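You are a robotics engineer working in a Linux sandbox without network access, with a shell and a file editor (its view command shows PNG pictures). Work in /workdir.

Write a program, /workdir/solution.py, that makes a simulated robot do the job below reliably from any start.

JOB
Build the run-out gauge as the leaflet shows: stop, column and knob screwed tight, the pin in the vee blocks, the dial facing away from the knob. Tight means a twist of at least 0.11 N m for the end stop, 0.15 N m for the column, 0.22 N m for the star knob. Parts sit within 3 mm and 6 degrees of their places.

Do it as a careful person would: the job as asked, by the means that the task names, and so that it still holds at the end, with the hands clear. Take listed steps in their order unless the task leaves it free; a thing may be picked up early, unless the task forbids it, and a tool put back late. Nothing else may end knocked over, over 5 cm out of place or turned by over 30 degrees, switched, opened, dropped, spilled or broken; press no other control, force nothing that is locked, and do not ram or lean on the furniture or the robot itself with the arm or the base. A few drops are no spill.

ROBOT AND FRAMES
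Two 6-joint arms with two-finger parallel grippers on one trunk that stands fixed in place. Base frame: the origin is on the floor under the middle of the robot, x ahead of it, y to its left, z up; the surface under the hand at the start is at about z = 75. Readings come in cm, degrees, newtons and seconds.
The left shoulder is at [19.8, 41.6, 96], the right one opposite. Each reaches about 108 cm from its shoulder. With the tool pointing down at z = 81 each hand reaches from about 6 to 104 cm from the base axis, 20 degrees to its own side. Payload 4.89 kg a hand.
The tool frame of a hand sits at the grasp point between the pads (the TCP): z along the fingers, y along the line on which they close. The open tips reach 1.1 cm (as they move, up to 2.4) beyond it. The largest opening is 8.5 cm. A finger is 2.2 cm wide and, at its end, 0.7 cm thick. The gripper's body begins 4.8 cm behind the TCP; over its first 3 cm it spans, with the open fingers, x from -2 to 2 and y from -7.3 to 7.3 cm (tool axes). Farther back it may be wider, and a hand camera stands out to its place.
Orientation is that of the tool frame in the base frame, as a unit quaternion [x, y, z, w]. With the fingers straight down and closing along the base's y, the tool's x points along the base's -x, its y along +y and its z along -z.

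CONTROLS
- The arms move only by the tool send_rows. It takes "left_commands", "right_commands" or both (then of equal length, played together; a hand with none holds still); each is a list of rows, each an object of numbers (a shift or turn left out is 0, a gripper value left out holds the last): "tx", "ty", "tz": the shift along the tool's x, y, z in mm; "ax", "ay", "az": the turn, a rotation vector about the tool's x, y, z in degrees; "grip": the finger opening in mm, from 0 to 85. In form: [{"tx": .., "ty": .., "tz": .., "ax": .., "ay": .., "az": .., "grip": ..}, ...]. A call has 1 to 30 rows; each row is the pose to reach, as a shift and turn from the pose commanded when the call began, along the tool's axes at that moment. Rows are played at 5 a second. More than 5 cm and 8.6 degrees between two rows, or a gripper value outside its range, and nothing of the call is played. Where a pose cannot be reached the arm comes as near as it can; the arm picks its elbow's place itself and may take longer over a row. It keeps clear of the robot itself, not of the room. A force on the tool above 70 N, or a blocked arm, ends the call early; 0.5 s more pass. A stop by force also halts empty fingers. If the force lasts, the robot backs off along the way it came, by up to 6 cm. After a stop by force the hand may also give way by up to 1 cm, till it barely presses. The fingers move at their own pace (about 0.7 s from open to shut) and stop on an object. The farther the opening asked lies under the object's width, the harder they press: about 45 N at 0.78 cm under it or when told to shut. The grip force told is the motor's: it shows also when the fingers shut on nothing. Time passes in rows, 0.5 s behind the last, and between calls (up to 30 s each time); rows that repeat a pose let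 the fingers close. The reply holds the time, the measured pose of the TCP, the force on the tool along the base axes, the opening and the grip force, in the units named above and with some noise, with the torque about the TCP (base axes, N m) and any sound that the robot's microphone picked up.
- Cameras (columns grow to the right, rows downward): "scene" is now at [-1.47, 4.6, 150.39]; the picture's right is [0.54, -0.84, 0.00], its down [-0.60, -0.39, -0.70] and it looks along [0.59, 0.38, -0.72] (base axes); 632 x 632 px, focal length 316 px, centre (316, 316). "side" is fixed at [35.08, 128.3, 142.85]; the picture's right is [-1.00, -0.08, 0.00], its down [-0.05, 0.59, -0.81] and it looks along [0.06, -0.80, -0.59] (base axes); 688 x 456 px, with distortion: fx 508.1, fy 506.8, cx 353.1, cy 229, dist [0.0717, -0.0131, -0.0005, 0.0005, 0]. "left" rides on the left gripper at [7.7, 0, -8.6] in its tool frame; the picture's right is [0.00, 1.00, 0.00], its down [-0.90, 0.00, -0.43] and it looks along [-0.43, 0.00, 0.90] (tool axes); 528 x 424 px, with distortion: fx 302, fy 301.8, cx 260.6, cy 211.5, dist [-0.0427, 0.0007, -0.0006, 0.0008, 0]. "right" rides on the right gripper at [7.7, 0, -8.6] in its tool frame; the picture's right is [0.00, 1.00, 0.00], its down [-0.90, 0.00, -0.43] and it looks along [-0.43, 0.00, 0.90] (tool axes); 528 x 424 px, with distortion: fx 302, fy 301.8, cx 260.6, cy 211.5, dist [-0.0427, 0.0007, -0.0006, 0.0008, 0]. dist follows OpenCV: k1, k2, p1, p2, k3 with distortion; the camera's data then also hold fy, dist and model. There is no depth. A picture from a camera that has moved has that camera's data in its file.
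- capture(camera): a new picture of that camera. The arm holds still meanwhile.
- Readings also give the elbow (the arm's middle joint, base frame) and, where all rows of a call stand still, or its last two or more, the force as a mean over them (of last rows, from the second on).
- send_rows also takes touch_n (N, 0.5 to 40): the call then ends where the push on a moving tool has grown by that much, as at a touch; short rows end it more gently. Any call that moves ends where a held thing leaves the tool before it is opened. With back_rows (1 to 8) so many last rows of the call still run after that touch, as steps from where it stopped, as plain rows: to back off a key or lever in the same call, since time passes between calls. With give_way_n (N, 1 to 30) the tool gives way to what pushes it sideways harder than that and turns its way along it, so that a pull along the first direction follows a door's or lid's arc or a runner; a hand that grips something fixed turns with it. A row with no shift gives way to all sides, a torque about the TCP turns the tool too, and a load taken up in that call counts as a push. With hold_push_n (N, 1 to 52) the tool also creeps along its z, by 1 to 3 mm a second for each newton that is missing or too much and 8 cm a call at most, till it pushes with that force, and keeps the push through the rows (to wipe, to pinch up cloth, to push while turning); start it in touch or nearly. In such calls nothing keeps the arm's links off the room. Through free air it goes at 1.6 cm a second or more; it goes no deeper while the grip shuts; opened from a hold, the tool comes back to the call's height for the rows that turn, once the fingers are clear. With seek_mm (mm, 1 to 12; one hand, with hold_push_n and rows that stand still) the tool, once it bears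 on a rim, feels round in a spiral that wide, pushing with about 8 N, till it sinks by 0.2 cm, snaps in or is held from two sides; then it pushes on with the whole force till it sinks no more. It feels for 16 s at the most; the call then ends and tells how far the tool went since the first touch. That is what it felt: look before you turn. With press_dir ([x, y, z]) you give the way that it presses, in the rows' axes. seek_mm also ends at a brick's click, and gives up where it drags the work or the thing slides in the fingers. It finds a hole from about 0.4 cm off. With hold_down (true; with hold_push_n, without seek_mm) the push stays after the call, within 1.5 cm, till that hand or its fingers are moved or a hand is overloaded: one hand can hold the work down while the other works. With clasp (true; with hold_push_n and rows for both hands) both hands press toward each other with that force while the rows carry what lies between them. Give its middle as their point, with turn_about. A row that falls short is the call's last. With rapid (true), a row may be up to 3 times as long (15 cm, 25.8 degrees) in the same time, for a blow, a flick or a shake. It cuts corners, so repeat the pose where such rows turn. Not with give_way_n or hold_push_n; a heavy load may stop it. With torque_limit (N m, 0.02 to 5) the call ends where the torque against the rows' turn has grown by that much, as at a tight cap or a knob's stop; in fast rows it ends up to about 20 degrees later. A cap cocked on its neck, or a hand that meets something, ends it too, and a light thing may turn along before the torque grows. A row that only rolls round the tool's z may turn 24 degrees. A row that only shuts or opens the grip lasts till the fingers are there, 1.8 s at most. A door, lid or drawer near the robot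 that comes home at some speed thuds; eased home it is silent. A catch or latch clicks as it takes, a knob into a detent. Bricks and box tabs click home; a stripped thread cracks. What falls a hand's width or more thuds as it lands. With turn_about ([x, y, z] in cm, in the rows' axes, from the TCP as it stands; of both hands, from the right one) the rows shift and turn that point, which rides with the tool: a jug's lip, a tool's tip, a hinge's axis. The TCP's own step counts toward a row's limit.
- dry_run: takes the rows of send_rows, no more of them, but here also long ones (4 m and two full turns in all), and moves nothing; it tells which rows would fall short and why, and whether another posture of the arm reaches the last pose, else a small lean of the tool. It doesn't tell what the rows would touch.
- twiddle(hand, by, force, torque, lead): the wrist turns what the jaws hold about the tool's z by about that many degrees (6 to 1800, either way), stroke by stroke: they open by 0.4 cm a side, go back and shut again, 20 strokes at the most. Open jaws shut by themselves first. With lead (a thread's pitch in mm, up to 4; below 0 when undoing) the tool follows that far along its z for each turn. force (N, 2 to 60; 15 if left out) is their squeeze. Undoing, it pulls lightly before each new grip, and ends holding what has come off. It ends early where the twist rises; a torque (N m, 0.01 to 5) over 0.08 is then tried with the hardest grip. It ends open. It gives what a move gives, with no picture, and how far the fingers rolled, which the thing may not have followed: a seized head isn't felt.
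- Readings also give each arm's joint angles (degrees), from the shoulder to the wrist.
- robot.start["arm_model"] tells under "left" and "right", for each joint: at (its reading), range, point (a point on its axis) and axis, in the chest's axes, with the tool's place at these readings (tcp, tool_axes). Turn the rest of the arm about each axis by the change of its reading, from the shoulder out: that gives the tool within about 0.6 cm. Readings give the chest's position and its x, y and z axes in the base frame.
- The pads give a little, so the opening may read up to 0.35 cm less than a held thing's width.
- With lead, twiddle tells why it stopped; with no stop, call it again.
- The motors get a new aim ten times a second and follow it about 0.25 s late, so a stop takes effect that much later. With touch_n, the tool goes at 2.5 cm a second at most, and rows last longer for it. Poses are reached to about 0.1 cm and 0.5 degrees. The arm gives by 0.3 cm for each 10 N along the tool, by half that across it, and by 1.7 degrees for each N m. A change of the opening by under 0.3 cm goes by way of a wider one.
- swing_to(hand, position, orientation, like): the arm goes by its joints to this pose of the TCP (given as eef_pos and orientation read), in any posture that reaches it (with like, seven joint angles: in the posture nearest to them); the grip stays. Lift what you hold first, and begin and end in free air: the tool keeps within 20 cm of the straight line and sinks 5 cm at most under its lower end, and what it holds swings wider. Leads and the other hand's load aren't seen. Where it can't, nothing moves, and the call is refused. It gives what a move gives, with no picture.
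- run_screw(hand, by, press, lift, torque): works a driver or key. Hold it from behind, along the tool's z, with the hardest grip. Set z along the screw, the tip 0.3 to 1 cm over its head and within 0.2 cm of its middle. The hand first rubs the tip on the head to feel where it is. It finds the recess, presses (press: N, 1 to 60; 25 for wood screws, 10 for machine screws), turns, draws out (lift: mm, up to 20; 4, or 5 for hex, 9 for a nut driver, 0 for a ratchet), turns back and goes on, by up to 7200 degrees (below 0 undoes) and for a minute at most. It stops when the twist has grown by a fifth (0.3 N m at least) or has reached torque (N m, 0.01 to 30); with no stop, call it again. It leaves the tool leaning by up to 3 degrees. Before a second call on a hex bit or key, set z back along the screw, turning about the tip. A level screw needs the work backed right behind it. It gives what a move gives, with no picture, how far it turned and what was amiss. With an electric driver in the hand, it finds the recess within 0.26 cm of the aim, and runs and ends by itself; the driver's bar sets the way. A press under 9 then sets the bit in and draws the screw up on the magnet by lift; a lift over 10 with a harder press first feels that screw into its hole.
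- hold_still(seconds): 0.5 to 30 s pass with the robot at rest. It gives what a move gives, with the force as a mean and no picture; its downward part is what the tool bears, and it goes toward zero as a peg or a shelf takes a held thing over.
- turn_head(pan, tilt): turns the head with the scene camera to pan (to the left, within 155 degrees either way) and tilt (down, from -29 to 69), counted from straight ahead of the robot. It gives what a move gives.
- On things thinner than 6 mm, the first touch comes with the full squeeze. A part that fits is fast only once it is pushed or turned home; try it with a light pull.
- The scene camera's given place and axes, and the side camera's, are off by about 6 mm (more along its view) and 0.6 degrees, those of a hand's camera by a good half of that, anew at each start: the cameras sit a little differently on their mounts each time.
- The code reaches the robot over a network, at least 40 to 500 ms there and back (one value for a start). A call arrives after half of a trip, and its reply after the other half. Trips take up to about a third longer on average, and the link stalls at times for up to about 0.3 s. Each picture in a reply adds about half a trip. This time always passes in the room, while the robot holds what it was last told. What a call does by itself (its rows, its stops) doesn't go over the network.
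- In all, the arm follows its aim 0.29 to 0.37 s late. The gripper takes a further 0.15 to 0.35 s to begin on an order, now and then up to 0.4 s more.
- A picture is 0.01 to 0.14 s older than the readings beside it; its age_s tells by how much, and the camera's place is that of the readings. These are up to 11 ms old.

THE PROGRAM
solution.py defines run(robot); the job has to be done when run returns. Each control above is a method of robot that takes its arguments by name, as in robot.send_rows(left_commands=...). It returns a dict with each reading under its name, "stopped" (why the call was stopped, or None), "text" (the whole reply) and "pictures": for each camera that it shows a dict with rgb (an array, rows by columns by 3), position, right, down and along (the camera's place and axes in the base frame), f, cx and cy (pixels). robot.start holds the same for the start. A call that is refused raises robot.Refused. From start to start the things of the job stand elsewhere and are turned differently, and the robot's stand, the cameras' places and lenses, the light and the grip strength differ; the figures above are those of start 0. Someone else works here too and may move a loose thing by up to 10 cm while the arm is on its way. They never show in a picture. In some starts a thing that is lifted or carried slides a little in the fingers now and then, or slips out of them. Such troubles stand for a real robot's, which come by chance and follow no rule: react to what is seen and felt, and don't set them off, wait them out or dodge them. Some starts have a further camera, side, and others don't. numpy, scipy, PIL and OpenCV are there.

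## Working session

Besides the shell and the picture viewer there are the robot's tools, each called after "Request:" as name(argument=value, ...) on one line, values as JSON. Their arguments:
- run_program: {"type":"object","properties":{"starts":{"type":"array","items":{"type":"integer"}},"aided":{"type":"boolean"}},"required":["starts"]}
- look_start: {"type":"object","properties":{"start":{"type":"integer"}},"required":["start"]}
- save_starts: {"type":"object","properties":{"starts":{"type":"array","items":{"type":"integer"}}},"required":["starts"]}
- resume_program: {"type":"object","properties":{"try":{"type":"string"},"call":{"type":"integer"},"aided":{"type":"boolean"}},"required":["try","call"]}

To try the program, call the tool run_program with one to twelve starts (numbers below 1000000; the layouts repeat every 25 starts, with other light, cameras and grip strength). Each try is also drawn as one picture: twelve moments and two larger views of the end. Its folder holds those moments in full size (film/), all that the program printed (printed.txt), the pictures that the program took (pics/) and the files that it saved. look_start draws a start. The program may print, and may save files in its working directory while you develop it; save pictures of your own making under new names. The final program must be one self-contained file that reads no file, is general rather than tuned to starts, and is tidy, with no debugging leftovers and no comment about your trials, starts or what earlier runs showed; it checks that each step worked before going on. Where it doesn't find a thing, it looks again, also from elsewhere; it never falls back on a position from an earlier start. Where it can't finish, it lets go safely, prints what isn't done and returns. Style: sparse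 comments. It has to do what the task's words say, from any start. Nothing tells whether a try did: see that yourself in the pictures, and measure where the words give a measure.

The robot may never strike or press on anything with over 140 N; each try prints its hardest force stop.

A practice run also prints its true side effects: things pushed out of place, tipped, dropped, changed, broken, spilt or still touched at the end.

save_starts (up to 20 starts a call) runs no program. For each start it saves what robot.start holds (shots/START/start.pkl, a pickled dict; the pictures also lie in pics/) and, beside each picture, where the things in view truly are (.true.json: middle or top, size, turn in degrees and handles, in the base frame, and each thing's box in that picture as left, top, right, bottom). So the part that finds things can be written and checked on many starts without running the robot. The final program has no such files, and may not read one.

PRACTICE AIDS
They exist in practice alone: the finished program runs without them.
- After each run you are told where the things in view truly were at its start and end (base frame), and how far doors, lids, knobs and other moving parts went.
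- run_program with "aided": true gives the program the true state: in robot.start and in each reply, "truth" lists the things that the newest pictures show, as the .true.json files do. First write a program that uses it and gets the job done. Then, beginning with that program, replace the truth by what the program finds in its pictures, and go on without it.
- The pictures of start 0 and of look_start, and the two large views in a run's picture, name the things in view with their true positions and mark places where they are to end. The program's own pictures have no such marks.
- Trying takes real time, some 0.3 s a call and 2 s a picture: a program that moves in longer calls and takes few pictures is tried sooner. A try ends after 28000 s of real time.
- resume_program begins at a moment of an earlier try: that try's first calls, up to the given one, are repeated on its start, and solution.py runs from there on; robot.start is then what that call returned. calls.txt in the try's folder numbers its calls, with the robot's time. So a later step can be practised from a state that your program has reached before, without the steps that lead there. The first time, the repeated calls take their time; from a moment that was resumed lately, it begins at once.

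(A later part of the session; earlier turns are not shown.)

```bash
cd /workdir && cat src/p2_vision.py src/p3_parts.py
```

```text
# ---------------------------------------------------------------- seeing

BINS = 8


class Shape(Solid):
    """A solid with the edges that a camera can see: outlines, creases and marks (loop, normal of its face)."""

    def __init__(self, pieces, marks=(), pitch=.2, painted=None):
        super().__init__(pieces)
        edges = [(a, b, n, n, True) for loop, n in marks for a, b in zip(loop, np.roll(loop, -1, 0))]
        marked = len(edges)
        for hull in self.hulls:
            normals = hull.equations[:, :3]
            for i, (triangle, neighbours) in enumerate(zip(hull.simplices, hull.neighbors)):
                for k, j in enumerate(neighbours):
                    bend = normals[i] @ normals[j]
                    if j > i and bend < .9999:
                        edges.append((*hull.points[np.delete(triangle, k)], normals[i], normals[j], bend < .55))
        rows = []
        for k, (a, b, n1, n2, sharp) in enumerate(edges):
            length = norm(b - a)
            n = max(1, round(length / pitch))
            rows += [np.r_[a + (b - a) * (i + .5) / n, (b - a) / length, n1, n2, sharp, k < marked, length / n / pitch]
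                     for i in range(n)]
        rows = np.array(rows)
        self.points, self.tangents, self.face1, self.face2 = np.split(rows[:, :12], 4, 1)
        self.sharp, self.marked = rows[:, 12] > 0, rows[:, 13] > 0
        self.weights = np.minimum(rows[:, 14], 1.5) * np.where(self.marked, 1.5, 1)
        self.cloud = self.surface(.4 if self.radius < 8 else .6 if self.radius < 15 else 1.2)
        inner = np.vstack([p.mean(0) + .65 * (Solid([p]).surface(self.radius / 6) - p.mean(0)) for p in painted or pieces])
        self.inner = inner[np.random.default_rng(0).permutation(len(inner))[:24]]
        self.seen_from = {}

    def edges(self, eye):
        sight = eye - self.points
        front1, front2 = (self.face1 * sight).sum(1) > 0, (self.face2 * sight).sum(1) > 0
        i = np.flatnonzero((front1 ^ front2) | (self.sharp & front1))
        return i[~self.hides(self.points[i], eye)]

    def sketch(self, eye, count=64):
        """An even sample of the edges and points just outside the outline, kept for like lines of sight."""
        key = tuple(np.round(unit(eye - self.centre) * 9))
        if key not in self.seen_from:
            i = self.edges(eye)
            total = np.cumsum(self.weights[i])
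            i = i[np.searchsorted(total, (np.arange(count) + .5) / count * total[-1])]
            sight, out = unit(self.points[i] - eye), self.face1[i] + self.face2[i]
            beside = self.points[i] + .6 * unit(out - sight * (out * sight).sum(1, keepdims=True))
            self.seen_from[key] = i, beside[~self.hides(beside + 30 * sight, eye, -.2)][::2]
        return self.seen_from[key]


TINTS = {
    'table': lambda r, g, b: ramp(np.hypot(r - g, b - g), .09, .05) * ramp(g, -1.1, -.8),
    'green': lambda r, g, b: (.6 + .4 * ramp(g - b, .02, .05)) * ramp(g - r, -.05, -.01),
    'white': lambda r, g, b: ramp(g, -.1, .15) * ramp(abs(r - b), .6, .4),
    'wood': lambda r, g, b: ramp(r - b, .25, .5) * ramp(r - g, .1, .2),
    'yellow': lambda r, g, b: ramp(g - b, .15, .5) * ramp(r - g, 0, .1),
    'blue': lambda r, g, b: ramp(b - r, .2, .6),
    'red': lambda r, g, b: ramp(r - g, .4, .8),
    'black': lambda r, g, b: ramp(np.maximum(r, b), -.15, -.55),
    'steel': lambda r, g, b: ramp(abs(r - b), .6, .4) * ramp(g, -1.3, -.9),
}


class View:
    """A picture freed of lens distortion. Colours are taken relative to the table's."""

    def __init__(self, picture, tool=None, gap=None, mount=np.eye(4), links=()):
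        self.picture, self.tool, self.gap = picture, tool, gap
        self.K = np.array([[picture['f'], 0, picture['cx'] - .5],
                           [0, picture.get('fy', picture['f']), picture['cy'] - .5], [0, 0, 1]])
        self.height, self.width = picture['rgb'].shape[:2]
        maps = cv2.initUndistortRectifyMap(self.K, np.array(picture.get('dist', np.zeros(5)), float), None, self.K,
                                           (self.width, self.height), cv2.CV_32FC1)
        rgb = cv2.remap(picture['rgb'].astype(np.float32), *maps, cv2.INTER_CUBIC, borderMode=cv2.BORDER_REPLICATE)
        self.rgb = cv2.GaussianBlur(rgb, (0, 0), .7).clip(0, 255)
        self.given = frame(picture['position'], np.c_[picture['right'], picture['down'], picture['along']])
        self.remount(np.eye(4))
        self.free = np.zeros((self.height, self.width), np.uint8)
        self.free[3:-3, 3:-3] = 1
        if tool is not None:
            for piece in finger_pieces(gap):
                piece[:, 2] = np.maximum(piece[:, 2], -8)
                outline = cv2.convexHull(self.project(apply(tool, piece)).clip(-900, 1500).astype(np.int32))
                cv2.fillConvexPoly(self.free, outline, 0)
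                cv2.polylines(self.free, [outline], True, 0, 8)
        for point in links:
            depth = (point - self.eye) @ self.pose[:3, 2]
            if depth > 6:
                centre = self.project(point).clip(-3000, 3000).astype(int).tolist()
                cv2.circle(self.free, centre, int(7.5 * self.K[0, 0] / depth), 0, -1)
        self.remount(mount)
        self.table = np.median(self.rgb[self.free > 0], axis=0)
        self.cache = {}

    def remount(self, mount):
        self.pose = self.given @ mount
        self.eye, self.matrix = self.pose[:3, 3], self.pose[:3, :3] @ self.K.T

    def project(self, points):
        h = (points - self.eye) @ self.matrix
        return h[..., :2] / np.maximum(h[..., 2:], .5)

    def pixel(self, uv):
        u, v = (uv + .5).astype(np.int32).T
        return (v.clip(0, self.height - 1) * self.width + u.clip(0, self.width - 1)).T

    def scale(self, point):
        return self.K[0, 0] / max((point - self.eye) @ self.pose[:3, 2], 5)

    def depths(self, things):
        """For each pixel, how far one can see past the fingers and these things."""
        depth = np.where(self.free > 0, np.float32(1e3), np.float32(-1e3))
        for thing in things:
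            eye, rays = apply(inv(thing.pose), self.eye), inv(self.matrix) @ thing.pose[:3, :3]
            if (apply(thing.pose, thing.shape.centre) - self.eye) @ self.pose[:3, 2] < -thing.shape.radius:
                continue
            for piece, planes in zip(thing.shape.pieces, np.split(thing.shape.planes, thing.shape.first[1:])):
                h = (apply(thing.pose, piece) - self.eye) @ self.matrix
                uv = h[:, :2] / h[:, 2:] if h[:, 2].min() > 1 else np.array([[0, 0], [self.width, self.height]])
                u0, v0 = np.clip(uv.min(0), 0, [self.width, self.height]).astype(int)
                u1, v1 = np.clip(uv.max(0) + 2, 0, [self.width, self.height]).astype(int)
                u, v = np.arange(u0, u1, dtype=np.float32), np.arange(v0, v1, dtype=np.float32)[:, None]
                enter, leave = np.zeros((v1 - v0, u1 - u0), np.float32), np.float32(1e3)
                for (a, b, c), outside in zip((planes[:, :3] @ rays.T).tolist(), (planes[:, :3] @ eye + planes[:, 3]).tolist()):
                    closing = -(a * u + b * v + c)
                    t = outside / np.maximum(closing, 1e-6) if outside > 0 else outside / np.minimum(closing, -1e-6)
                    enter, leave = (np.maximum(enter, t), leave) if outside > 0 else (enter, np.minimum(leave, t))
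                window = depth[v0:v1, u0:u1]
                np.minimum(window, np.where(enter < leave, enter, 1e3), out=window)
        return depth.ravel()

    def shows(self, points, depths):
        return (points - self.eye) @ self.pose[:3, 2] < depths[self.pixel(self.project(points))] + .15

    def balance(self, spots, things=()):
        """Takes the table's colour from these spots on it."""
        points = spots[self.shows(spots, self.depths(things))]
        if len(points) > 20:
            self.table = np.median(self.rgb.reshape(-1, 3)[self.pixel(self.project(points))], axis=0)
            self.cache = {}

    def tint(self, name):
        if name not in self.cache:
            logs = np.log((cv2.GaussianBlur(self.rgb, (0, 0), .8) + 6) / (self.table + 6))
            self.cache[name] = TINTS[name](*logs.transpose(2, 0, 1)).ravel()
        return self.cache[name]

    def response(self, spread):
        """For each edge direction and pixel, whether such an edge lies within the spread."""
        spread = int(np.clip(round(spread), 0, 8))
        if spread not in self.cache:
            rgb = self.rgb / np.float32(self.table.mean())
            gx, gy = cv2.Sobel(rgb, -1, 1, 0, scale=1 / 8), cv2.Sobel(rgb, -1, 0, 1, scale=1 / 8)
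            xx, xy, yy = [(a * b).mean(2) for a, b in ((gx, gx), (gx, gy), (gy, gy))]
            size = np.sqrt(xx + yy)
            crest = ramp(size / (cv2.dilate(size, np.ones((3, 3))) + 1e-6), .6, .9) * ramp(size, .008, .05)
            normal = np.arctan2(2 * xy, xx - yy) / 2
            maps = []
            for k in range(BINS):
                edge = crest * ramp(abs(np.cos(normal - k * np.pi / BINS)), .8, .97)
                near = cv2.dilate(edge, cv2.getStructuringElement(cv2.MORPH_ELLIPSE, (2 * spread + 1,) * 2))
                near = cv2.GaussianBlur(near, (0, 0), .5 + .3 * spread)
                maps.append((near - .6 * cv2.blur(near, (21 + 6 * spread,) * 2)).astype(np.float16).ravel())
            self.cache[spread] = np.array(maps)
        return self.cache[spread]

    def trace(self, shape, T, i):
        """Pixels and normals of edge samples."""
        points = apply(T, shape.points[i])
        uv = self.project(points)
        along = unit(self.project(points + .02 * shape.tangents[i] @ T[:3, :3].T) - uv)
        return uv, np.c_[-along[:, 1], along[:, 0]]

    def outline(self, shape, T, depths):
        i = shape.edges(apply(inv(T), self.eye))
        i = i[self.shows(apply(T, shape.points[i]), depths)]
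        return (i, *self.trace(shape, T, i))

    def snap(self, uv, normals, reach):
        """Offset and strength of the likeliest edge along each normal."""
        d = np.arange(-reach - 1, reach + 1.01, .5)
        q = (uv[:, None] + normals[:, None] * d[:, None]).astype(np.float32)
        profile = cv2.remap(self.rgb, q[..., 0], q[..., 1], cv2.INTER_LINEAR)
        slope = norm(profile[:, 2:] - profile[:, :-2], axis=2)
        d, middle, rows = d[2:-2], slope[:, 1:-1], np.arange(len(uv))
        peak = (middle >= slope[:, :-2]) & (middle >= slope[:, 2:])
        j = (peak * np.sqrt(middle) * np.exp(-.85 * (d / reach) ** 2)).argmax(1)
        a, b, c = slope[rows, j], slope[rows, j + 1], slope[rows, j + 2]
        return d[j] + (.25 * (a - c) / np.minimum(a - 2 * b + c, -1e-3)).clip(-.5, .5), peak[rows, j] * ramp(b, 2, 16)

    def match(self, shape, tint, T, shifts, slack, depths):
        """For each shift of the pose: the share of its edges in view, and how well edges, colour and ground agree."""
        i, beside = shape.sketch(apply(inv(T), self.eye))
        normals = self.trace(shape, T, i)[1]
        bins = np.round(np.arctan2(normals[:, 1], normals[:, 0]) / np.pi * BINS).astype(int) % BINS
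        h = ((apply(T, np.r_[shape.points[i], shape.inner, beside]) - self.eye) @ self.matrix).astype(np.float32)
        h = h + (shifts @ self.matrix).astype(np.float32)[:, None]
        pixel = self.pixel(h[..., :2] / np.maximum(h[..., 2:], .5))
        n, m = len(i), len(i) + len(shape.inner)
        seen, ground = h[:, :m, 2] < depths[pixel[:, :m]] + .15, depths[pixel[:, m:]] > 500
        edges = self.response(slack * self.scale(T[:3, 3]))[bins, pixel[:, :n]].astype(np.float32) * seen[:, :n]
        mean = edges.sum(1) / (seen[:, :n].sum(1) + 1)
        facing = np.cos((bins[:, None] - np.arange(BINS)) * np.pi / BINS) ** 6
        weakest = ((edges @ facing + mean[:, None]) / (seen[:, :n] @ facing + 1)).min(1)
        colour = (self.tint(tint)[pixel[:, n:m]] * seen[:, n:]).sum(1) / (seen[:, n:].sum(1) + .5)
        bare = ((self.tint('table')[pixel[:, m:]] * ground).sum(1) + 3) / (ground.sum(1) + 3)
        return seen[:, :n].mean(1), ((mean + weakest) / 2).clip(0) * ramp(colour, -.1, .6) * ramp(bare, -.1, .75)


def rate(sights, shape, tint, T, shifts=np.zeros((1, 3)), slack=.05):
    """How well a shape at this pose, and at its shifts, explains the views; sights are (view, depths)."""
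    total, weight = np.zeros(len(shifts)), np.zeros(len(shifts))
    centre = apply(T, shape.centre)
    for view, depths in sights:
        uv, scale = view.project(centre), view.scale(centre)
        if (abs(uv - view.K[:2, 2]) < view.K[:2, 2] + (shape.radius + 3) * scale).all():
            share, score = view.match(shape, tint, T, shifts, slack, depths)
            share = share ** 2 * min(1, scale * shape.radius / 16)
            total, weight = total + share * score, weight + share
    return total / np.maximum(weight, .45)


def promising(sights, shape, tint, rest, spots):
    """The spots over which the views show the right colour, with edges all round."""
    middle = spots + apply(rest, shape.centre) * Z
    votes, shown = np.zeros(len(spots)), np.zeros(len(spots))
    for view, depths in sights:
        seen = view.shows(middle, depths)
        if seen.any():
            size = int(np.clip(view.scale(middle[seen].mean(0)) * min(shape.radius, 3), 3, 41))
            likely = cv2.blur(ramp(view.tint(tint), .4, .7).reshape(view.height, -1).astype(np.float32), (size, size))
            if shape.radius < 8:
                for edges in view.response(1).reshape(BINS // 2, 2, view.height, -1) > .4:
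                    likely *= cv2.dilate(edges.any(0).astype(np.uint8), np.ones((2 * size + 3,) * 2))
            votes += seen * ramp(likely.ravel()[view.pixel(view.project(middle))], .1, .3)
            shown += seen
    return spots[votes > .6 * shown]


def scan(sights, shape, tint, rests, spots, step, keep):
    """The best few poses among these rest poses, centred over these spots."""
    tiles, found = np.unique(spots[:, :2] // max(5, step * 12), axis=0, return_inverse=True)[1].ravel(), []
    for k in np.unique(tiles):
        tile = spots[tiles == k]
        centre = tile.mean(0)
        clearest = sorted(sights, key=lambda s: -s[0].shows(tile + Z, s[1]).mean() * s[0].scale(centre))[:3]
        for rest in rests:
            T = shifted(rest, centre - apply(rest, shape.centre) * [1, 1, 0])
            scores = rate(clearest if shape.radius < 8 else sights, shape, tint, T, tile - centre, step * .6)
            found.append((scores.max(), shifted(T, tile[scores.argmax()] - centre)))
    best = []
    for score, T in sorted(found, key=lambda f: -f[0]):
        if score > .05 and len(best) < keep and all(distance(T, B) > 3 * step or turn_between(T, B) > 40 for B in best):
            best.append(T)
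    return best


def fit(scene, sigma, reaches=(6, 4, 3, 2, 2)):
    """Least-squares match of edges. scene(x) lists (view, depths, shape, pose); sigma bounds each unknown."""
    sigma = np.array(sigma, float)
    x = np.zeros(len(sigma))
    for reach in reaches:
        samples = []
        for k, (view, depths, shape, T) in enumerate(scene(x)):
            i, uv, normals = view.outline(shape, T, depths)
            if len(i):
                offset, strength = view.snap(uv, normals, reach)
                samples.append((k, i, uv + normals * offset[:, None], normals, strength * shape.weights[i]))
        if not samples:
            break

        def misfit(x):
            items = scene(x)
            return np.concatenate([((items[k][0].project(apply(items[k][3], items[k][2].points[i])) - edge) * normals).sum(1)
                                   for k, i, edge, normals, _ in samples])

        strength, start = np.concatenate([s[4] for s in samples]), misfit(x)
        J = np.array([(misfit(x + e * 1e-3) - start) / 1e-3 for e in np.eye(len(x))]).T
        change = 0 * x
        for k in range(6):
            w = strength / (1 + ((start + J @ change) / max(.5, reach * .6 ** (k + 1))) ** 2)
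            change = np.linalg.solve(J.T @ (J * w[:, None]) + np.diag(sigma ** -2), -J.T @ (w * start) - x / sigma ** 2)
        x = x + change
    return x


def refine(sights, shape, T, reaches=(4, 3, 2, 2), sigma=(1, 1, 10)):
    """The pose shifted and turned on its support, to suit the views."""
    centre = apply(T, shape.centre)

    def moved(x):
        return about(centre, slide(*x)) @ T

    return moved(fit(lambda x: [(view, depths, shape, moved(x)) for view, depths in sights], sigma, reaches))


def sharpen(sights, shape, tint, T, step, swing):
    """The best of a fine grid of poses round this one, refined."""
    centre, shifts = apply(T, shape.centre), disc((0, 0), step, step / 4.01) * [1, 1, 0]
    poses = [about(centre, spin(a)) @ T for a in np.linspace(-swing, swing, 7 if swing else 1)]
    scores = np.array([rate(sights, shape, tint, P, shifts, step / 6) for P in poses])
    k, j = np.unravel_index(scores.argmax(), scores.shape)
    return refine(sights, shape, shifted(poses[k], shifts[j]), (3, 2, 2))


def search(sights, shape, tint, rests, spots, step, keep=6):
    """Likely poses as (score, pose)."""
    swing = .8 * turn_between(*rests[:2]) if len(rests) > 1 else 0
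    poses = [sharpen(sights, shape, tint, T, step, swing) for T in scan(sights, shape, tint, rests, spots, step, keep)]
    return [(rate(sights, shape, tint, T)[0], T) for T in poses]


def table_edge(sights, origin, outward, distances):
    """The nearest long straight edge at the table's height, as (normal, offset), or None."""
    lines = []
    for turn in range(-12, 13):
        normal = rot(Z, turn) @ outward
        along = np.cross(Z, normal)
        points = origin + distances[:, None, None] * normal + np.arange(-33, 34, 1.5)[:, None] * along
        total, count = 0, 12
        for view, depths in sights:
            uv = view.project(points)
            du, dv = np.moveaxis(view.project(points + .1 * along) - uv, -1, 0)
            bins = np.round(np.arctan2(du, -dv) / np.pi * BINS).astype(int) % BINS
            seen = view.shows(points, depths)
            total = total + (view.response(2)[bins, view.pixel(uv)] * seen).sum(1, dtype=float)
            count = count + seen.sum(1)
        lines += [(score, d, normal) for score, d in zip(total / count, distances)]
    best = max(line[0] for line in lines)
    if best < .2:
        return None
    nearest = min(d for score, d, _ in lines if score > .7 * best)
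    _, d, normal = max((line for line in lines if line[1] < nearest + 1), key=lambda line: line[0])
    return normal, origin @ normal + d


# ---------------------------------------------------------------- the things on the table

DECK = 2.5


def lying_cylinder(r, y0, y1, z, bevel=0.0):
    return cylinder(r, y0, y1, bevel)[:, [0, 2, 1]] + z * Z


def bores(height, *holes):
    return [(circle(r, z, 0, y), n) for r, y in holes for z, n in ((height, Z), (0, -Z))]


def ring(outer, inner, height):
    return Shape([cylinder(outer, 0, height)], bores(height, (inner, 0)))


def vee_block():
    half = np.array([(x, y, z) for x in (-.5, .5) for y, z in ((0, 0), (1.8, 0), (1.8, 4.2), (.8, 4.2), (0, 3.4))])
    return Shape([half, half * [1, -1, 1], box(-.5, .5, -1.7, 1.7, 0, 3.4)])


def star_knob():
    lobes = np.r_[cylinder(.5, 1.5, 2.7, .1, 0, 1.35, 12), cylinder(.5, 1.5, 2.7, .1, 0, -1.35, 12),
                  box(-1.05, 1.05, -.01, .01, 1.55, 2.65)]
    return Shape([lobes @ rot(Z, a) for a in (0, 60, 120)] + [cylinder(.85, 0, 1.6)], [(circle(.45, 0), -Z)])


def base_plate():
    rims = [oblong(0, 0, 14.4 + .6 * np.cos(a), 16.4 + .6 * np.cos(a), z + way * .3 * np.sin(a))
            for a in np.radians([0, 30, 60, 90]) for z, way in ((DECK - .3, 1), (.6, -1))]
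    marks = circle(.71, DECK, 0, 6), oblong(1.7, -4.8, 1.26, 3.86, DECK), oblong(-1.7, -4.8, 1.26, 3.86, DECK)
    shape = Shape([np.vstack(rims)], [(loop, Z) for loop in marks], pitch=.15)
    crisp = (shape.points[:, 2] > 2) & ~(abs(shape.points[:, :2]) > [6.9, 7.9]).all(1)
    shape.weights *= np.where(shape.marked, 1, np.where(crisp, .7, .05))
    return shape


def dial_indicator():
    stem = [lying_cylinder(r, y0, y1, .8) for r, y0, y1 in ((.6, -2.5, -2), (.42, -4.7, -2), (.2, -6.2, -4.6), (.3, 2, 2.85))]
    shape = Shape([cylinder(2.2, 0, 1.6)] + stem, [(circle(2.03, 1.63), Z)], painted=[cylinder(2.2, 1.5, 1.6)])
    shape.weights *= np.where(shape.marked, 1, np.where(norm(shape.points[:, :2], axis=1) < 2.25, .1, 1.2))
    return shape


def leaflet_stand():
    board = np.array([(x, y + t, z) for x in (-21, 21) for y, z in ((-9.65, 0), (3.85, 26.5)) for t in (0, .4)])
    return Shape([board, box(-21, 21, -9.4, 9.65, 0, .3)], pitch=.8)


BASE = base_plate()
HOLDER = Shape([box(-8.5, 8.5, -2.8, 2.8, 0, 4.6), box(-1.3, -.1, -2.2, 2.2, 4.5, 5.2)],
               [(circle(.72, 4.6, -5.5), Z), (circle(.5, 4.6, 5), Z)], pitch=.3)
LEAFLET = leaflet_stand()
STOP = Shape([cylinder(1, 0, 4.2, .1)], [(circle(.35, 0), -Z)])
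COLUMN = Shape([cylinder(1.386, 0, 3.15, n=6) @ rot(Z, 30), cylinder(.6, 3, 6.6, .08, n=16), cylinder(.38, 6.5, 8.3, .08, n=12)])
ROD = Shape([cylinder(.6, 0, 8.5, .1, n=20)])
VEE = vee_block()
PIN = Shape([cylinder(.6, -2.4, 2.4, .05)])
THICK, THIN, WASHER = ring(1.24, .7, 1.4), ring(1.24, .7, 1.0), ring(1.28, .48, .4)
ARM = Shape([box(-1.5, 1.5, -7, 7, 0, 1.2)], bores(1.2, (.7, 5.4), (.66, 1.1), (.76, -5.4)))
KNOB = star_knob()
BUSH = Shape([cylinder(1.1, 1.2, 2), cylinder(.69, 0, 1.3, .08, n=20)], bores(2, (.52, 0)))
DIAL = dial_indicator()

Grip = namedtuple('Grip', 'point axes width depth cost', defaults=[0])
Thread = namedtuple('Thread', 'lead start needed torque')


class Thing:
    """downs are the sides that it can rest on; it looks alike when turned by period about its z (0: round)."""

    def __init__(self, name, shape, tint, period=360, downs=(-Z,)):
        self.name, self.shape, self.tint, self.period = name, shape, tint, period
        turns = [spin(180, X) if down[2] > 0 else frame(R=aligning(down, -Z)) for down in downs]
        self.rests = [raised(T, -shape.lowest(T)) if T[2, 2] < .9 else T for T in turns]
        self.pose = self.last_seen = None

    def headings(self, rest):
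        """A pose in each heading that looks different."""
        period = self.period if abs(rest[2, 2]) > .9 else 360
        return [spin(a) @ rest for a in np.arange(0, period or 1, np.clip(40 / self.shape.radius, 7, 20))]


class Part(Thing):
    """seat is its pose on the base, entry how far over that it can first touch, and turns are as good as none."""

    def __init__(self, name, shape, tint, seat, entry, grips, turns, thread=None, mate=None, **looks):
        super().__init__(name, shape, tint, **looks)
        self.seat, self.entry, self.grips, self.turns = seat, entry, grips, turns
        self.thread, self.mate = thread, mate
        self.fitted = False


def kit():
    """The parts in the leaflet's order."""
    def grip(z, width, depth, axes=circle(1, 0), cost=0, y=0):
        return Grip(np.array([0, y, z]), np.array(axes), width, depth, cost)

    def at(x, y, z):
        return frame((x, y, z))

    spins, still = [spin(a) for a in range(0, 360, 15)], [np.eye(4)]
    flat, tall, any_side = dict(period=0), dict(period=0, downs=(-Z, -X)), (-Z, -X, Z)
    stop = Part('end stop', STOP, 'yellow', at(-3.45, -4.8, DECK), 1.1, [grip(3.1, 2, .9)], spins,
                Thread(1.0, .4, .11, .18), **tall)
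    column = Part('column', COLUMN, 'steel', at(0, 1.7, DECK), 1.2,
                  [grip(2.5, 2.4, .9, circle(1, 0, n=6)), grip(5.2, 1.2, .6, cost=4)], spins,
                  Thread(1.25, .5, .15, .24), period=60, downs=(-Z, -X))
    rod = Part('guide rod', ROD, 'steel', at(0, 6, 1.3), 1.2, [grip(7.4, 1.2, .9), grip(1.1, 1.2, .9, cost=1)],
               spins + [about(ROD.centre, spin(180, X)) @ S for S in spins], **tall)
    vees = [Part('vee block', VEE, 'black', at(x, -4.8, 1.3), 1.2,
                 [grip(3.4, 3.6, .9, (Y, -Y)), grip(2.9, 1, .7, (X, -X), 2)], spins[::12], period=180, downs=(-Z, -X))
            for x in (-1.7, 1.7)]
    pin = Part('setting pin', PIN, 'steel', frame((.1, -4.8, 5.55), aligning(-X, -Z)), .6, [grip(0, 1.2, .35, (Y, -Y))],
               [spin(a, X) @ spin(b) for a in (0, 180) for b in (0, -20, 20)], period=0, downs=(-X,))
    thick = Part('thick spacer', THICK, 'blue', at(0, 1.7, 5.6), 5.2, [grip(.7, 2.48, .5)], spins, **tall)
    thin = Part('thin spacer', THIN, 'red', at(0, 1.7, 7), 3.8, [grip(.5, 2.48, .35)], spins, **tall)
    arm = Part('gauge arm', ARM, 'yellow', at(0, .6, 8), 2.8,
               [grip(.6, 3, .42, (X, -X), abs(y) * .6, y) for y in (0, -3, 3, -5.5, 5.5)], still)
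    washer = Part('washer', WASHER, 'steel', at(0, 1.7, 9.2), 1.6, [grip(.25, 2.56, .25)], spins, **flat)
    knob = Part('star knob', KNOB, 'black', at(0, 1.7, 9.6), 1.2, [grip(2.1, 3.65, .9)], spins,
                Thread(1.25, .75, .22, .33), period=60, downs=any_side)
    bush = Part('stem bush', BUSH, 'yellow', at(0, -4.8, 8), 1.2, [grip(1.65, 2.2, .38)], spins,
                mate=(arm, -5.4 * Y), period=0, downs=any_side)
    askew = [axis for axis in circle(1, 0) if .1 < abs(axis[1]) < .8]
    dial = Part('dial indicator', DIAL, 'white', frame((0, -4, 12.5), rot(X, 90)), 3.7,
                [grip(.8, 4.4, .65, (X, -X)), grip(.8, 4.4, .65, askew, 6), grip(.8, 1.6, .9, (Z, -Z), y=1)],
                [about(.8 * Z, spin(a, Y)) for a in range(0, 360, 15)], mate=(bush, 0 * Y))
    return [stop, column, rod, *vees, pin, thick, thin, arm, washer, knob, bush, dial]
```

```bash
cd /workdir && cat src/p4_hand.py src/p5_bench.py
```

```text
# ---------------------------------------------------------------- one arm

class Rig:
    """The robot and its latest readings."""

    def __init__(self, robot):
        self.robot, self.now = robot, robot.start

    def call(self, control, **arguments):
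        try:
            reply = getattr(self.robot, control)(**arguments)
        except self.robot.Refused as refusal:
            raise Trouble(f'{control} was refused: {refusal}')
        if 'left_eef_pos' in reply:
            self.now = reply
        return reply

    def picture(self, camera):
        self.call('hold_still', seconds=.5)
        return self.call('capture', camera=camera)['pictures'][camera]


class Hand:
    def __init__(self, rig, side):
        self.rig, self.side, self.root = rig, side, root_of(side)
        self.mount = np.eye(4)
        self.calibrated = self.parked = False
        self.part = self.grip = self.grasp = None

    def reading(self, name):
        return np.array(self.rig.now[f'{self.side}_{name}'])

    @property
    def pose(self):
        return frame(self.reading('eef_pos'), Rotation.from_quat(self.reading('orientation')).as_matrix())

    @property
    def gap(self):
        return float(self.reading('finger_gap'))

    def holds(self, grip):
        return -.4 < self.gap - grip.width < .3

    def send(self, rows, **options):
        self.parked = False
        return self.rig.call('send_rows', **{f'{self.side}_commands': rows}, **options)['stopped']

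    def follow(self, poses, opening=None, **options):
        """Plays the poses as rows and tells why the arm stopped early, if it did."""
        start, rows = self.pose, []
        for k, T in enumerate(poses):
            step = inv(start) @ T
            row = dict(zip(('tx', 'ty', 'tz', 'ax', 'ay', 'az'), np.r_[step[:3, 3] * 10, rotvec(step[:3, :3])].tolist()))
            rows.append(row if opening is None else dict(row, grip=float(opening * 10)))
            if len(rows) == 30 or turn_between(start, T) > 165 or k == len(poses) - 1:
                stopped = self.send(rows, **options)
                if stopped:
                    return stopped
                start, rows = T, []
        return None

    def line(self, goal, step=1.5, **options):
        return self.follow(straight(self.pose, goal, step), **options)

    def settle(self, goal, tolerance=.04):
        for _ in range(5):
            error = self.pose[:3, 3] - goal[:3, 3]
            if norm(error * [1, 1, .6]) < tolerance and turn_between(self.pose, goal) < .4:
                break
            stopped = self.follow(straight(self.pose, goal, .8) + [goal])
            if stopped:
                raise Trouble(stopped)

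    def set_opening(self, opening):
        self.send([{'grip': float(np.clip(opening, 0, OPEN) * 10)}] * 2)

    def look(self):
        picture = self.rig.picture(self.side)
        q, limbs = joints(self.side, self.pose), []
        if q is not None:
            links = np.r_[[self.root - 18 * Z, self.root], posture(self.side, q)[1][:4]]
            limbs = np.vstack([np.linspace(a, b, 9) for a, b in zip(links, links[1:])])
        if self.part:
            self.part.pose = self.pose @ self.grasp
        return View(picture, self.pose, self.gap, self.mount, limbs)


# ---------------------------------------------------------------- moving about the table and looking at it

PARKED = frame((-4, -88, TABLE + 39), pointing_down(-100))
BACK_WALL = np.mgrid[-60:61:4, 17:18, 0:60:4].reshape(3, -1).T
WORK_AREA = np.mgrid[-46:32:1.5, -48:0:1.5, 0:1].reshape(3, -1).T
HEADROOM = 10.3


class Bench:
    def __init__(self, robot):
        self.rig = Rig(robot)
        self.hands = [Hand(self.rig, side) for side in SIDES]
        self.base = Thing('base', BASE, 'green')
        self.holder = Thing('parts holder', HOLDER, 'wood')
        self.leaflet = Thing('leaflet', LEAFLET, 'white')
        self.parts = kit()

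    def part(self, name):
        return next(part for part in self.parts if part.name == name)

    def known(self, *without):
        things = [self.base, self.holder, self.leaflet] + self.parts
        return [t for t in things if t.pose is not None and t not in without]

    def cloud(self, *without):
        wall = np.zeros((0, 3)) if self.leaflet.pose is None else apply(self.leaflet.pose, BACK_WALL)
        return np.vstack([wall] + [apply(t.pose, t.shape.cloud) for t in self.known(*without)])

    def hands_for(self, point):
        """The hands, the one better placed to work at this point first."""
        return sorted(self.hands, key=lambda hand: abs(level_gap(point, hand.root) - 52) + 12 * hand.parked)

    def way(self, hand, goal, opening=None):
        cloud, gap = self.cloud(hand.part), max(hand.gap, opening or 0)
        load = (hand.part.shape, hand.grasp) if hand.part else None
        return route(hand.side, hand.pose, goal, lambda T: clearance(hand.side, T, gap, cloud, load))

    def drive(self, hand, way, opening=None):
        step, turn = (2.4, 6) if hand.part else (4.5, 8)
        stopped = hand.follow([T for stretch in way for T in paced(stretch, step, turn) + [stretch[-1]]], opening)
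        if stopped or distance(hand.pose, way[-1][-1]) > 1.5:
            raise Trouble(stopped or 'the arm fell short')

    def travel(self, hand, goal, opening=None):
        """Takes a hand to a pose, with the other one parked; false where no way leads there."""
        way = self.way(hand, goal, opening)
        if way is None:
            return False
        for other in self.hands:
            if other is not hand:
                self.park(other)
        self.drive(hand, way, opening)
        return True

    def go(self, hand, goal, opening=None):
        if not self.travel(hand, goal, opening):
            raise Trouble(f'no way is clear for the {hand.side} arm')

    def park(self, hand):
        if not hand.parked:
            way = self.way(hand, MIRROR[hand.side] @ PARKED @ MIRROR[hand.side])
            if way is None:
                raise Trouble(f'the {hand.side} arm cannot be parked')
            self.drive(hand, way)
            hand.parked = True

    def viewpoints(self, hand, target, dist, yaw=None, elevation=65, lean=0, of=None):
        """Tool poses that show the target, the nearest to the wished-for one first."""
        yaw = heading(target - hand.root) if yaw is None else yaw
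        cloud = self.cloud(hand.part)
        screens = [(t.shape, inv(t.pose)) for t in self.known(hand.part, of) if t.shape.radius > 8]
        options = product(range(-180, 180, 15), range(25, 90, 10), (1, 1.25, 1.6))
        for turn, dip, farther in sorted(options, key=lambda o: abs(o[0]) / 30 + abs(o[1] - elevation) / 12 + 4 * o[2]):
            R = pointing_down(yaw + turn, 90 - LENS_PITCH - dip + lean)
            eye = target - pointing_down(yaw + turn, 90 - dip)[:, 2] * dist * farther
            T = frame(eye - R @ LENS, R)
            if (in_range(joints(hand.side, T)) and gripper(hand.gap if hand.part else OPEN).lowest(T) > TABLE + HEADROOM
                    and not any(shape.hides(apply(to, [target + .3 * Z]), apply(to, eye))[0] for shape, to in screens)
                    and clearance(hand.side, T, OPEN, cloud, hand.part and (hand.part.shape, hand.grasp)) > 2.2):
                yield T

    def look_at(self, hand, target, dist, **wishes):
        for _, T in zip(range(6), self.viewpoints(hand, target, dist, **wishes)):
            if self.travel(hand, T, None if hand.part else OPEN):
                return self.look(hand)
        return None

    def look(self, hand):
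        view = hand.look()
        view.balance(apply(self.leaflet.pose, WORK_AREA), self.known())
        return view

    def sights(self, views, *without):
        return [(view, view.depths(self.known(*without))) for view in views]
```

```bash
cd /workdir && cat src/p6_finder.py
```

```text
# ---------------------------------------------------------------- finding things

SURVEY = (-30, -39), (0, -41), (28, -39), (28, -16), (0, -20), (-32, -16)
ROUND_THE_BASE = (-4, 0, 65), (3, -80, 65), (-4, -150, 65), (0, -50, 45), (-2, 0, 80), (0, 50, 45), (3, 90, 65), (-4, 140, 65)
LIKELY, SEEN = .22, .15


def best_of(found):
    return max(found, key=lambda f: f[0], default=(0, None))


class Finder(Bench):
    def __init__(self, robot):
        super().__init__(robot)
        self.edges = []

    def survey(self):
        """Finds the leaflet, the base, the holder and as many parts as a first round of views shows."""
        for hand in self.hands:
            hand.line(raised(hand.pose, PARKED[2, 3] - hand.pose[2, 3]), 4)
            self.park(hand)
        self.find_leaflet()
        L = self.leaflet.pose
        hand = self.hands_for(apply(L, [0, -30, 0]))[0]
        views = [self.look_at(hand, apply(L, [x, y, 0]), 38, yaw=heading(L[:3, 1]) - x / 2 * (y > -30), lean=8)
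                 for x, y in SURVEY]
        views = [view for view in views if view]
        self.recognise(self.leaflet, views, 8, least=.05)
        self.find_edges(views)
        self.hunt(self.base, views)
        close_views = self.calibrate(hand)
        for view in views:
            view.remount(hand.mount)
        self.recognise(self.leaflet, views, 2)
        self.find_holder(views + close_views)
        self.find_parts(views + close_views)

    def find_leaflet(self):
        pan, tilt = self.rig.now['head pan, tilt']
        for turn in (0, 25, -25, 50, -50):
            if turn:
                self.rig.call('turn_head', pan=pan + turn, tilt=tilt)
            score, pose = self.sweep(self.leaflet, [View(self.rig.picture('scene'))], disc((62, 15), 70, 1.2), 1.2)
            if score > SEEN:
                self.leaflet.pose = pose
                return
        raise Trouble('the leaflet was not found')

    def find_edges(self, views):
        L, sights = self.leaflet.pose, self.sights(views)
        edges = [table_edge(sights, apply(L, middle), L[:3, :3] @ outward, np.arange(0, 32, .3))
                 for middle, outward in (((0, -38, 0), -Y), ((24, -17, 0), X))]
        self.edges = [edge for edge in edges if edge]

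    def calibrate(self, hand):
        """Finds how a hand's camera sits on its mount, and the base's exact pose, from views round the base."""
        B = self.base.pose
        views = [self.look_at(hand, apply(B, [0, y, DECK]), 20, yaw=heading(B[:3, 3] - hand.root) + turn,
                              elevation=elevation, of=self.base) for y, turn, elevation in ROUND_THE_BASE]
        views = [view for view in views if view]
        sights = self.sights(views, self.base)

        def scene(x):
            for view in views:
                view.remount(hand.mount @ nudge(x[4:]))
            return [(view, depths, BASE, B @ slide(*x[:4])) for view, depths in sights]

        x = fit(scene, [1, 1, 3, 1, .4, .4, .4, .5, .5, .5], (12, 8, 6, 4, 3, 2, 2))
        if len(views) < 3 or rate(sights, BASE, 'green', scene(x)[0][3])[0] < LIKELY:
            raise Trouble(f'the {hand.side} camera could not be checked against the base')
        hand.mount, hand.calibrated = hand.mount @ nudge(x[4:]), True
        self.move_base(B @ slide(*x[:4]))
        return views

    def move_base(self, pose):
        for part in self.parts:
            if part.fitted:
                part.pose = pose @ inv(self.base.pose) @ part.pose
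        self.base.pose = pose

    def find_holder(self, views):
        """The rod stands in the holder and the washer lies on its rib, which tells its ends apart."""
        views = [self.hunt(self.holder, views)]
        pose, sights = self.holder.pose, self.sights(views, self.holder)
        rod, washer = self.part('guide rod'), self.part('washer')
        in_hole, on_rib = frame((-5.5, 0, .4)), frame((-.7, 0, 5.2))

        def evidence(H):
            self.holder.pose = H
            rod.pose, washer.pose = H @ in_hole, H @ on_rib
            return sum(self.nearby(part, views, .4)[0] for part in (rod, washer))

        evidence(max((pose, refine(sights, HOLDER, pose @ spin(180))), key=evidence))

    def find_parts(self, views):
        """Each spot goes to the kind of part that explains it best."""
        spots, sights, found = self.table_spots(.5), self.sights(views), []
        spots = spots[spots[:, 2] < TABLE + 1]
        for part in {part.name: part for part in self.parts if part.pose is None}.values():
            near = promising(sights, part.shape, part.tint, part.rests[0], spots)
            found += [(*f, part.name) for f in search(sights, part.shape, part.tint, part.headings(part.rests[0]), near, .5)]
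        for score, pose, name in sorted(found, key=lambda f: -f[0] * (.55 if f[2] == 'setting pin' else 1)):
            part = next((part for part in self.parts if part.name == name and part.pose is None), None)
            if part and score > LIKELY and self.vacant(part, pose):
                part.pose = pose

    def vacant(self, thing, pose):
        return thing.shape.gap_to(apply(inv(raised(pose, .3)), self.cloud(thing))) > -.2

    def table_spots(self, step, margin=1.5):
        """Grid points on the table, lifted onto the base, the holder or the leaflet's foot where those lie."""
        spots = apply(self.leaflet.pose, np.mgrid[-58:48:step, -60:14:step, 0:1].reshape(3, -1).T)
        for normal, offset in self.edges:
            spots = spots[spots @ normal < offset - margin]
        for thing, size, height in ((self.leaflet, (21, 9.5), .3), (self.base, (7.5, 8.5), DECK), (self.holder, (8.5, 2.8), 4.6)):
            if thing.pose is not None:
                spots[(abs(apply(inv(thing.pose), spots)[:, :2]) < size).all(1), 2] += height
        return spots

    def sweep(self, thing, views, spots, step, rests=None):
        """The best score and pose for a thing that rests on one of the spots."""
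        sights, found = self.sights(views, thing), []
        for rest in rests or thing.rests[:1]:
            near = promising(sights, thing.shape, thing.tint, rest, spots)
            found += search(sights, thing.shape, thing.tint, thing.headings(rest), near, step, keep=4)
        return best_of(f for f in found if self.vacant(thing, f[1]))

    def nearby(self, thing, views, radius):
        """The best score and pose, in any heading, close to where a thing is thought to be."""
        step, rests = max(.25, radius / 10), thing.headings(raised(thing.pose, -TABLE))
        rests = rests[-1:] + rests[:2] if thing is self.leaflet else rests
        spots = disc(apply(thing.pose, thing.shape.centre), radius, step)
        return best_of(search(self.sights(views, thing), thing.shape, thing.tint, rests, spots, step, keep=3))

    def recognise(self, thing, views, radius=1.2, least=SEEN):
        """Corrects a thing's pose; false if it is not there."""
        score, pose = self.nearby(thing, views, radius)
        if score > least:
            thing.pose = pose
        return score > least

    def hunt(self, thing, views=()):
        """Finds a thing in these views or in new ones, and returns the closer view that confirmed it."""
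        large = thing.shape.radius > 8
        rests = thing.rests[:1] if thing.last_seen is None else thing.rests
        origin = apply(self.leaflet.pose, [0, -22, 0]) if thing.last_seen is None else thing.last_seen
        step, refuted = 1 if large else .5, []
        spots = self.table_spots(step)
        for view in chain(views, self.roam(origin, views)):
            score, pose = self.sweep(thing, [view], spots, step, rests)
            if score > SEEN and all(distance(pose, T) > 1.5 for T in refuted):
                thing.pose, centre = pose, apply(pose, thing.shape.centre)
                closer = self.look_anyhow(centre, 30 if large else 21, 30, lean=3, of=thing)
                if closer and self.recognise(thing, [closer], 11 if large else 1.5, LIKELY) and self.vacant(thing, thing.pose):
                    return closer
                thing.pose = None
                refuted.append(pose)
        raise Trouble(f'the {thing.name} was not found')

    def roam(self, origin, views):
        """New views of the table, outward from a point, and then again from other sides."""
        spots = self.table_spots(2, 4)
        for turn in (0, 70, -70):
            unseen = ~np.any([np.zeros(len(spots), bool)] + [self.covers(v, spots) for v in views if not turn], axis=0)
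            for _ in range(14):
                if not unseen.any():
                    break
                crowd = cKDTree(spots[unseen]).query_ball_point(spots[unseen], 8, return_length=True)
                target = spots[unseen][(level_gap(spots[unseen], origin) - crowd / 8).argmin()]
                unseen &= level_gap(spots, target) > 4
                view = self.look_anyhow(target, 30, turn, lean=6)
                if view:
                    unseen &= ~self.covers(view, spots)
                    yield view

    def covers(self, view, spots):
        """Which spots a view shows large enough, with room round them."""
        depths = view.depths(self.known())
        shown = [view.shows(spots + .8 * Z + 1.5 * way, depths) for way in (X, Y, -X, -Y)]
        return np.all(shown, axis=0) & (norm(spots - view.eye, axis=1) < 50)

    def look_anyhow(self, target, dist, turn, **wishes):
        for hand in self.hands_for(target):
            view = self.look_at(hand, target, dist, yaw=heading(target - hand.root) + turn, **wishes)
            if view:
                return view
        return None
```

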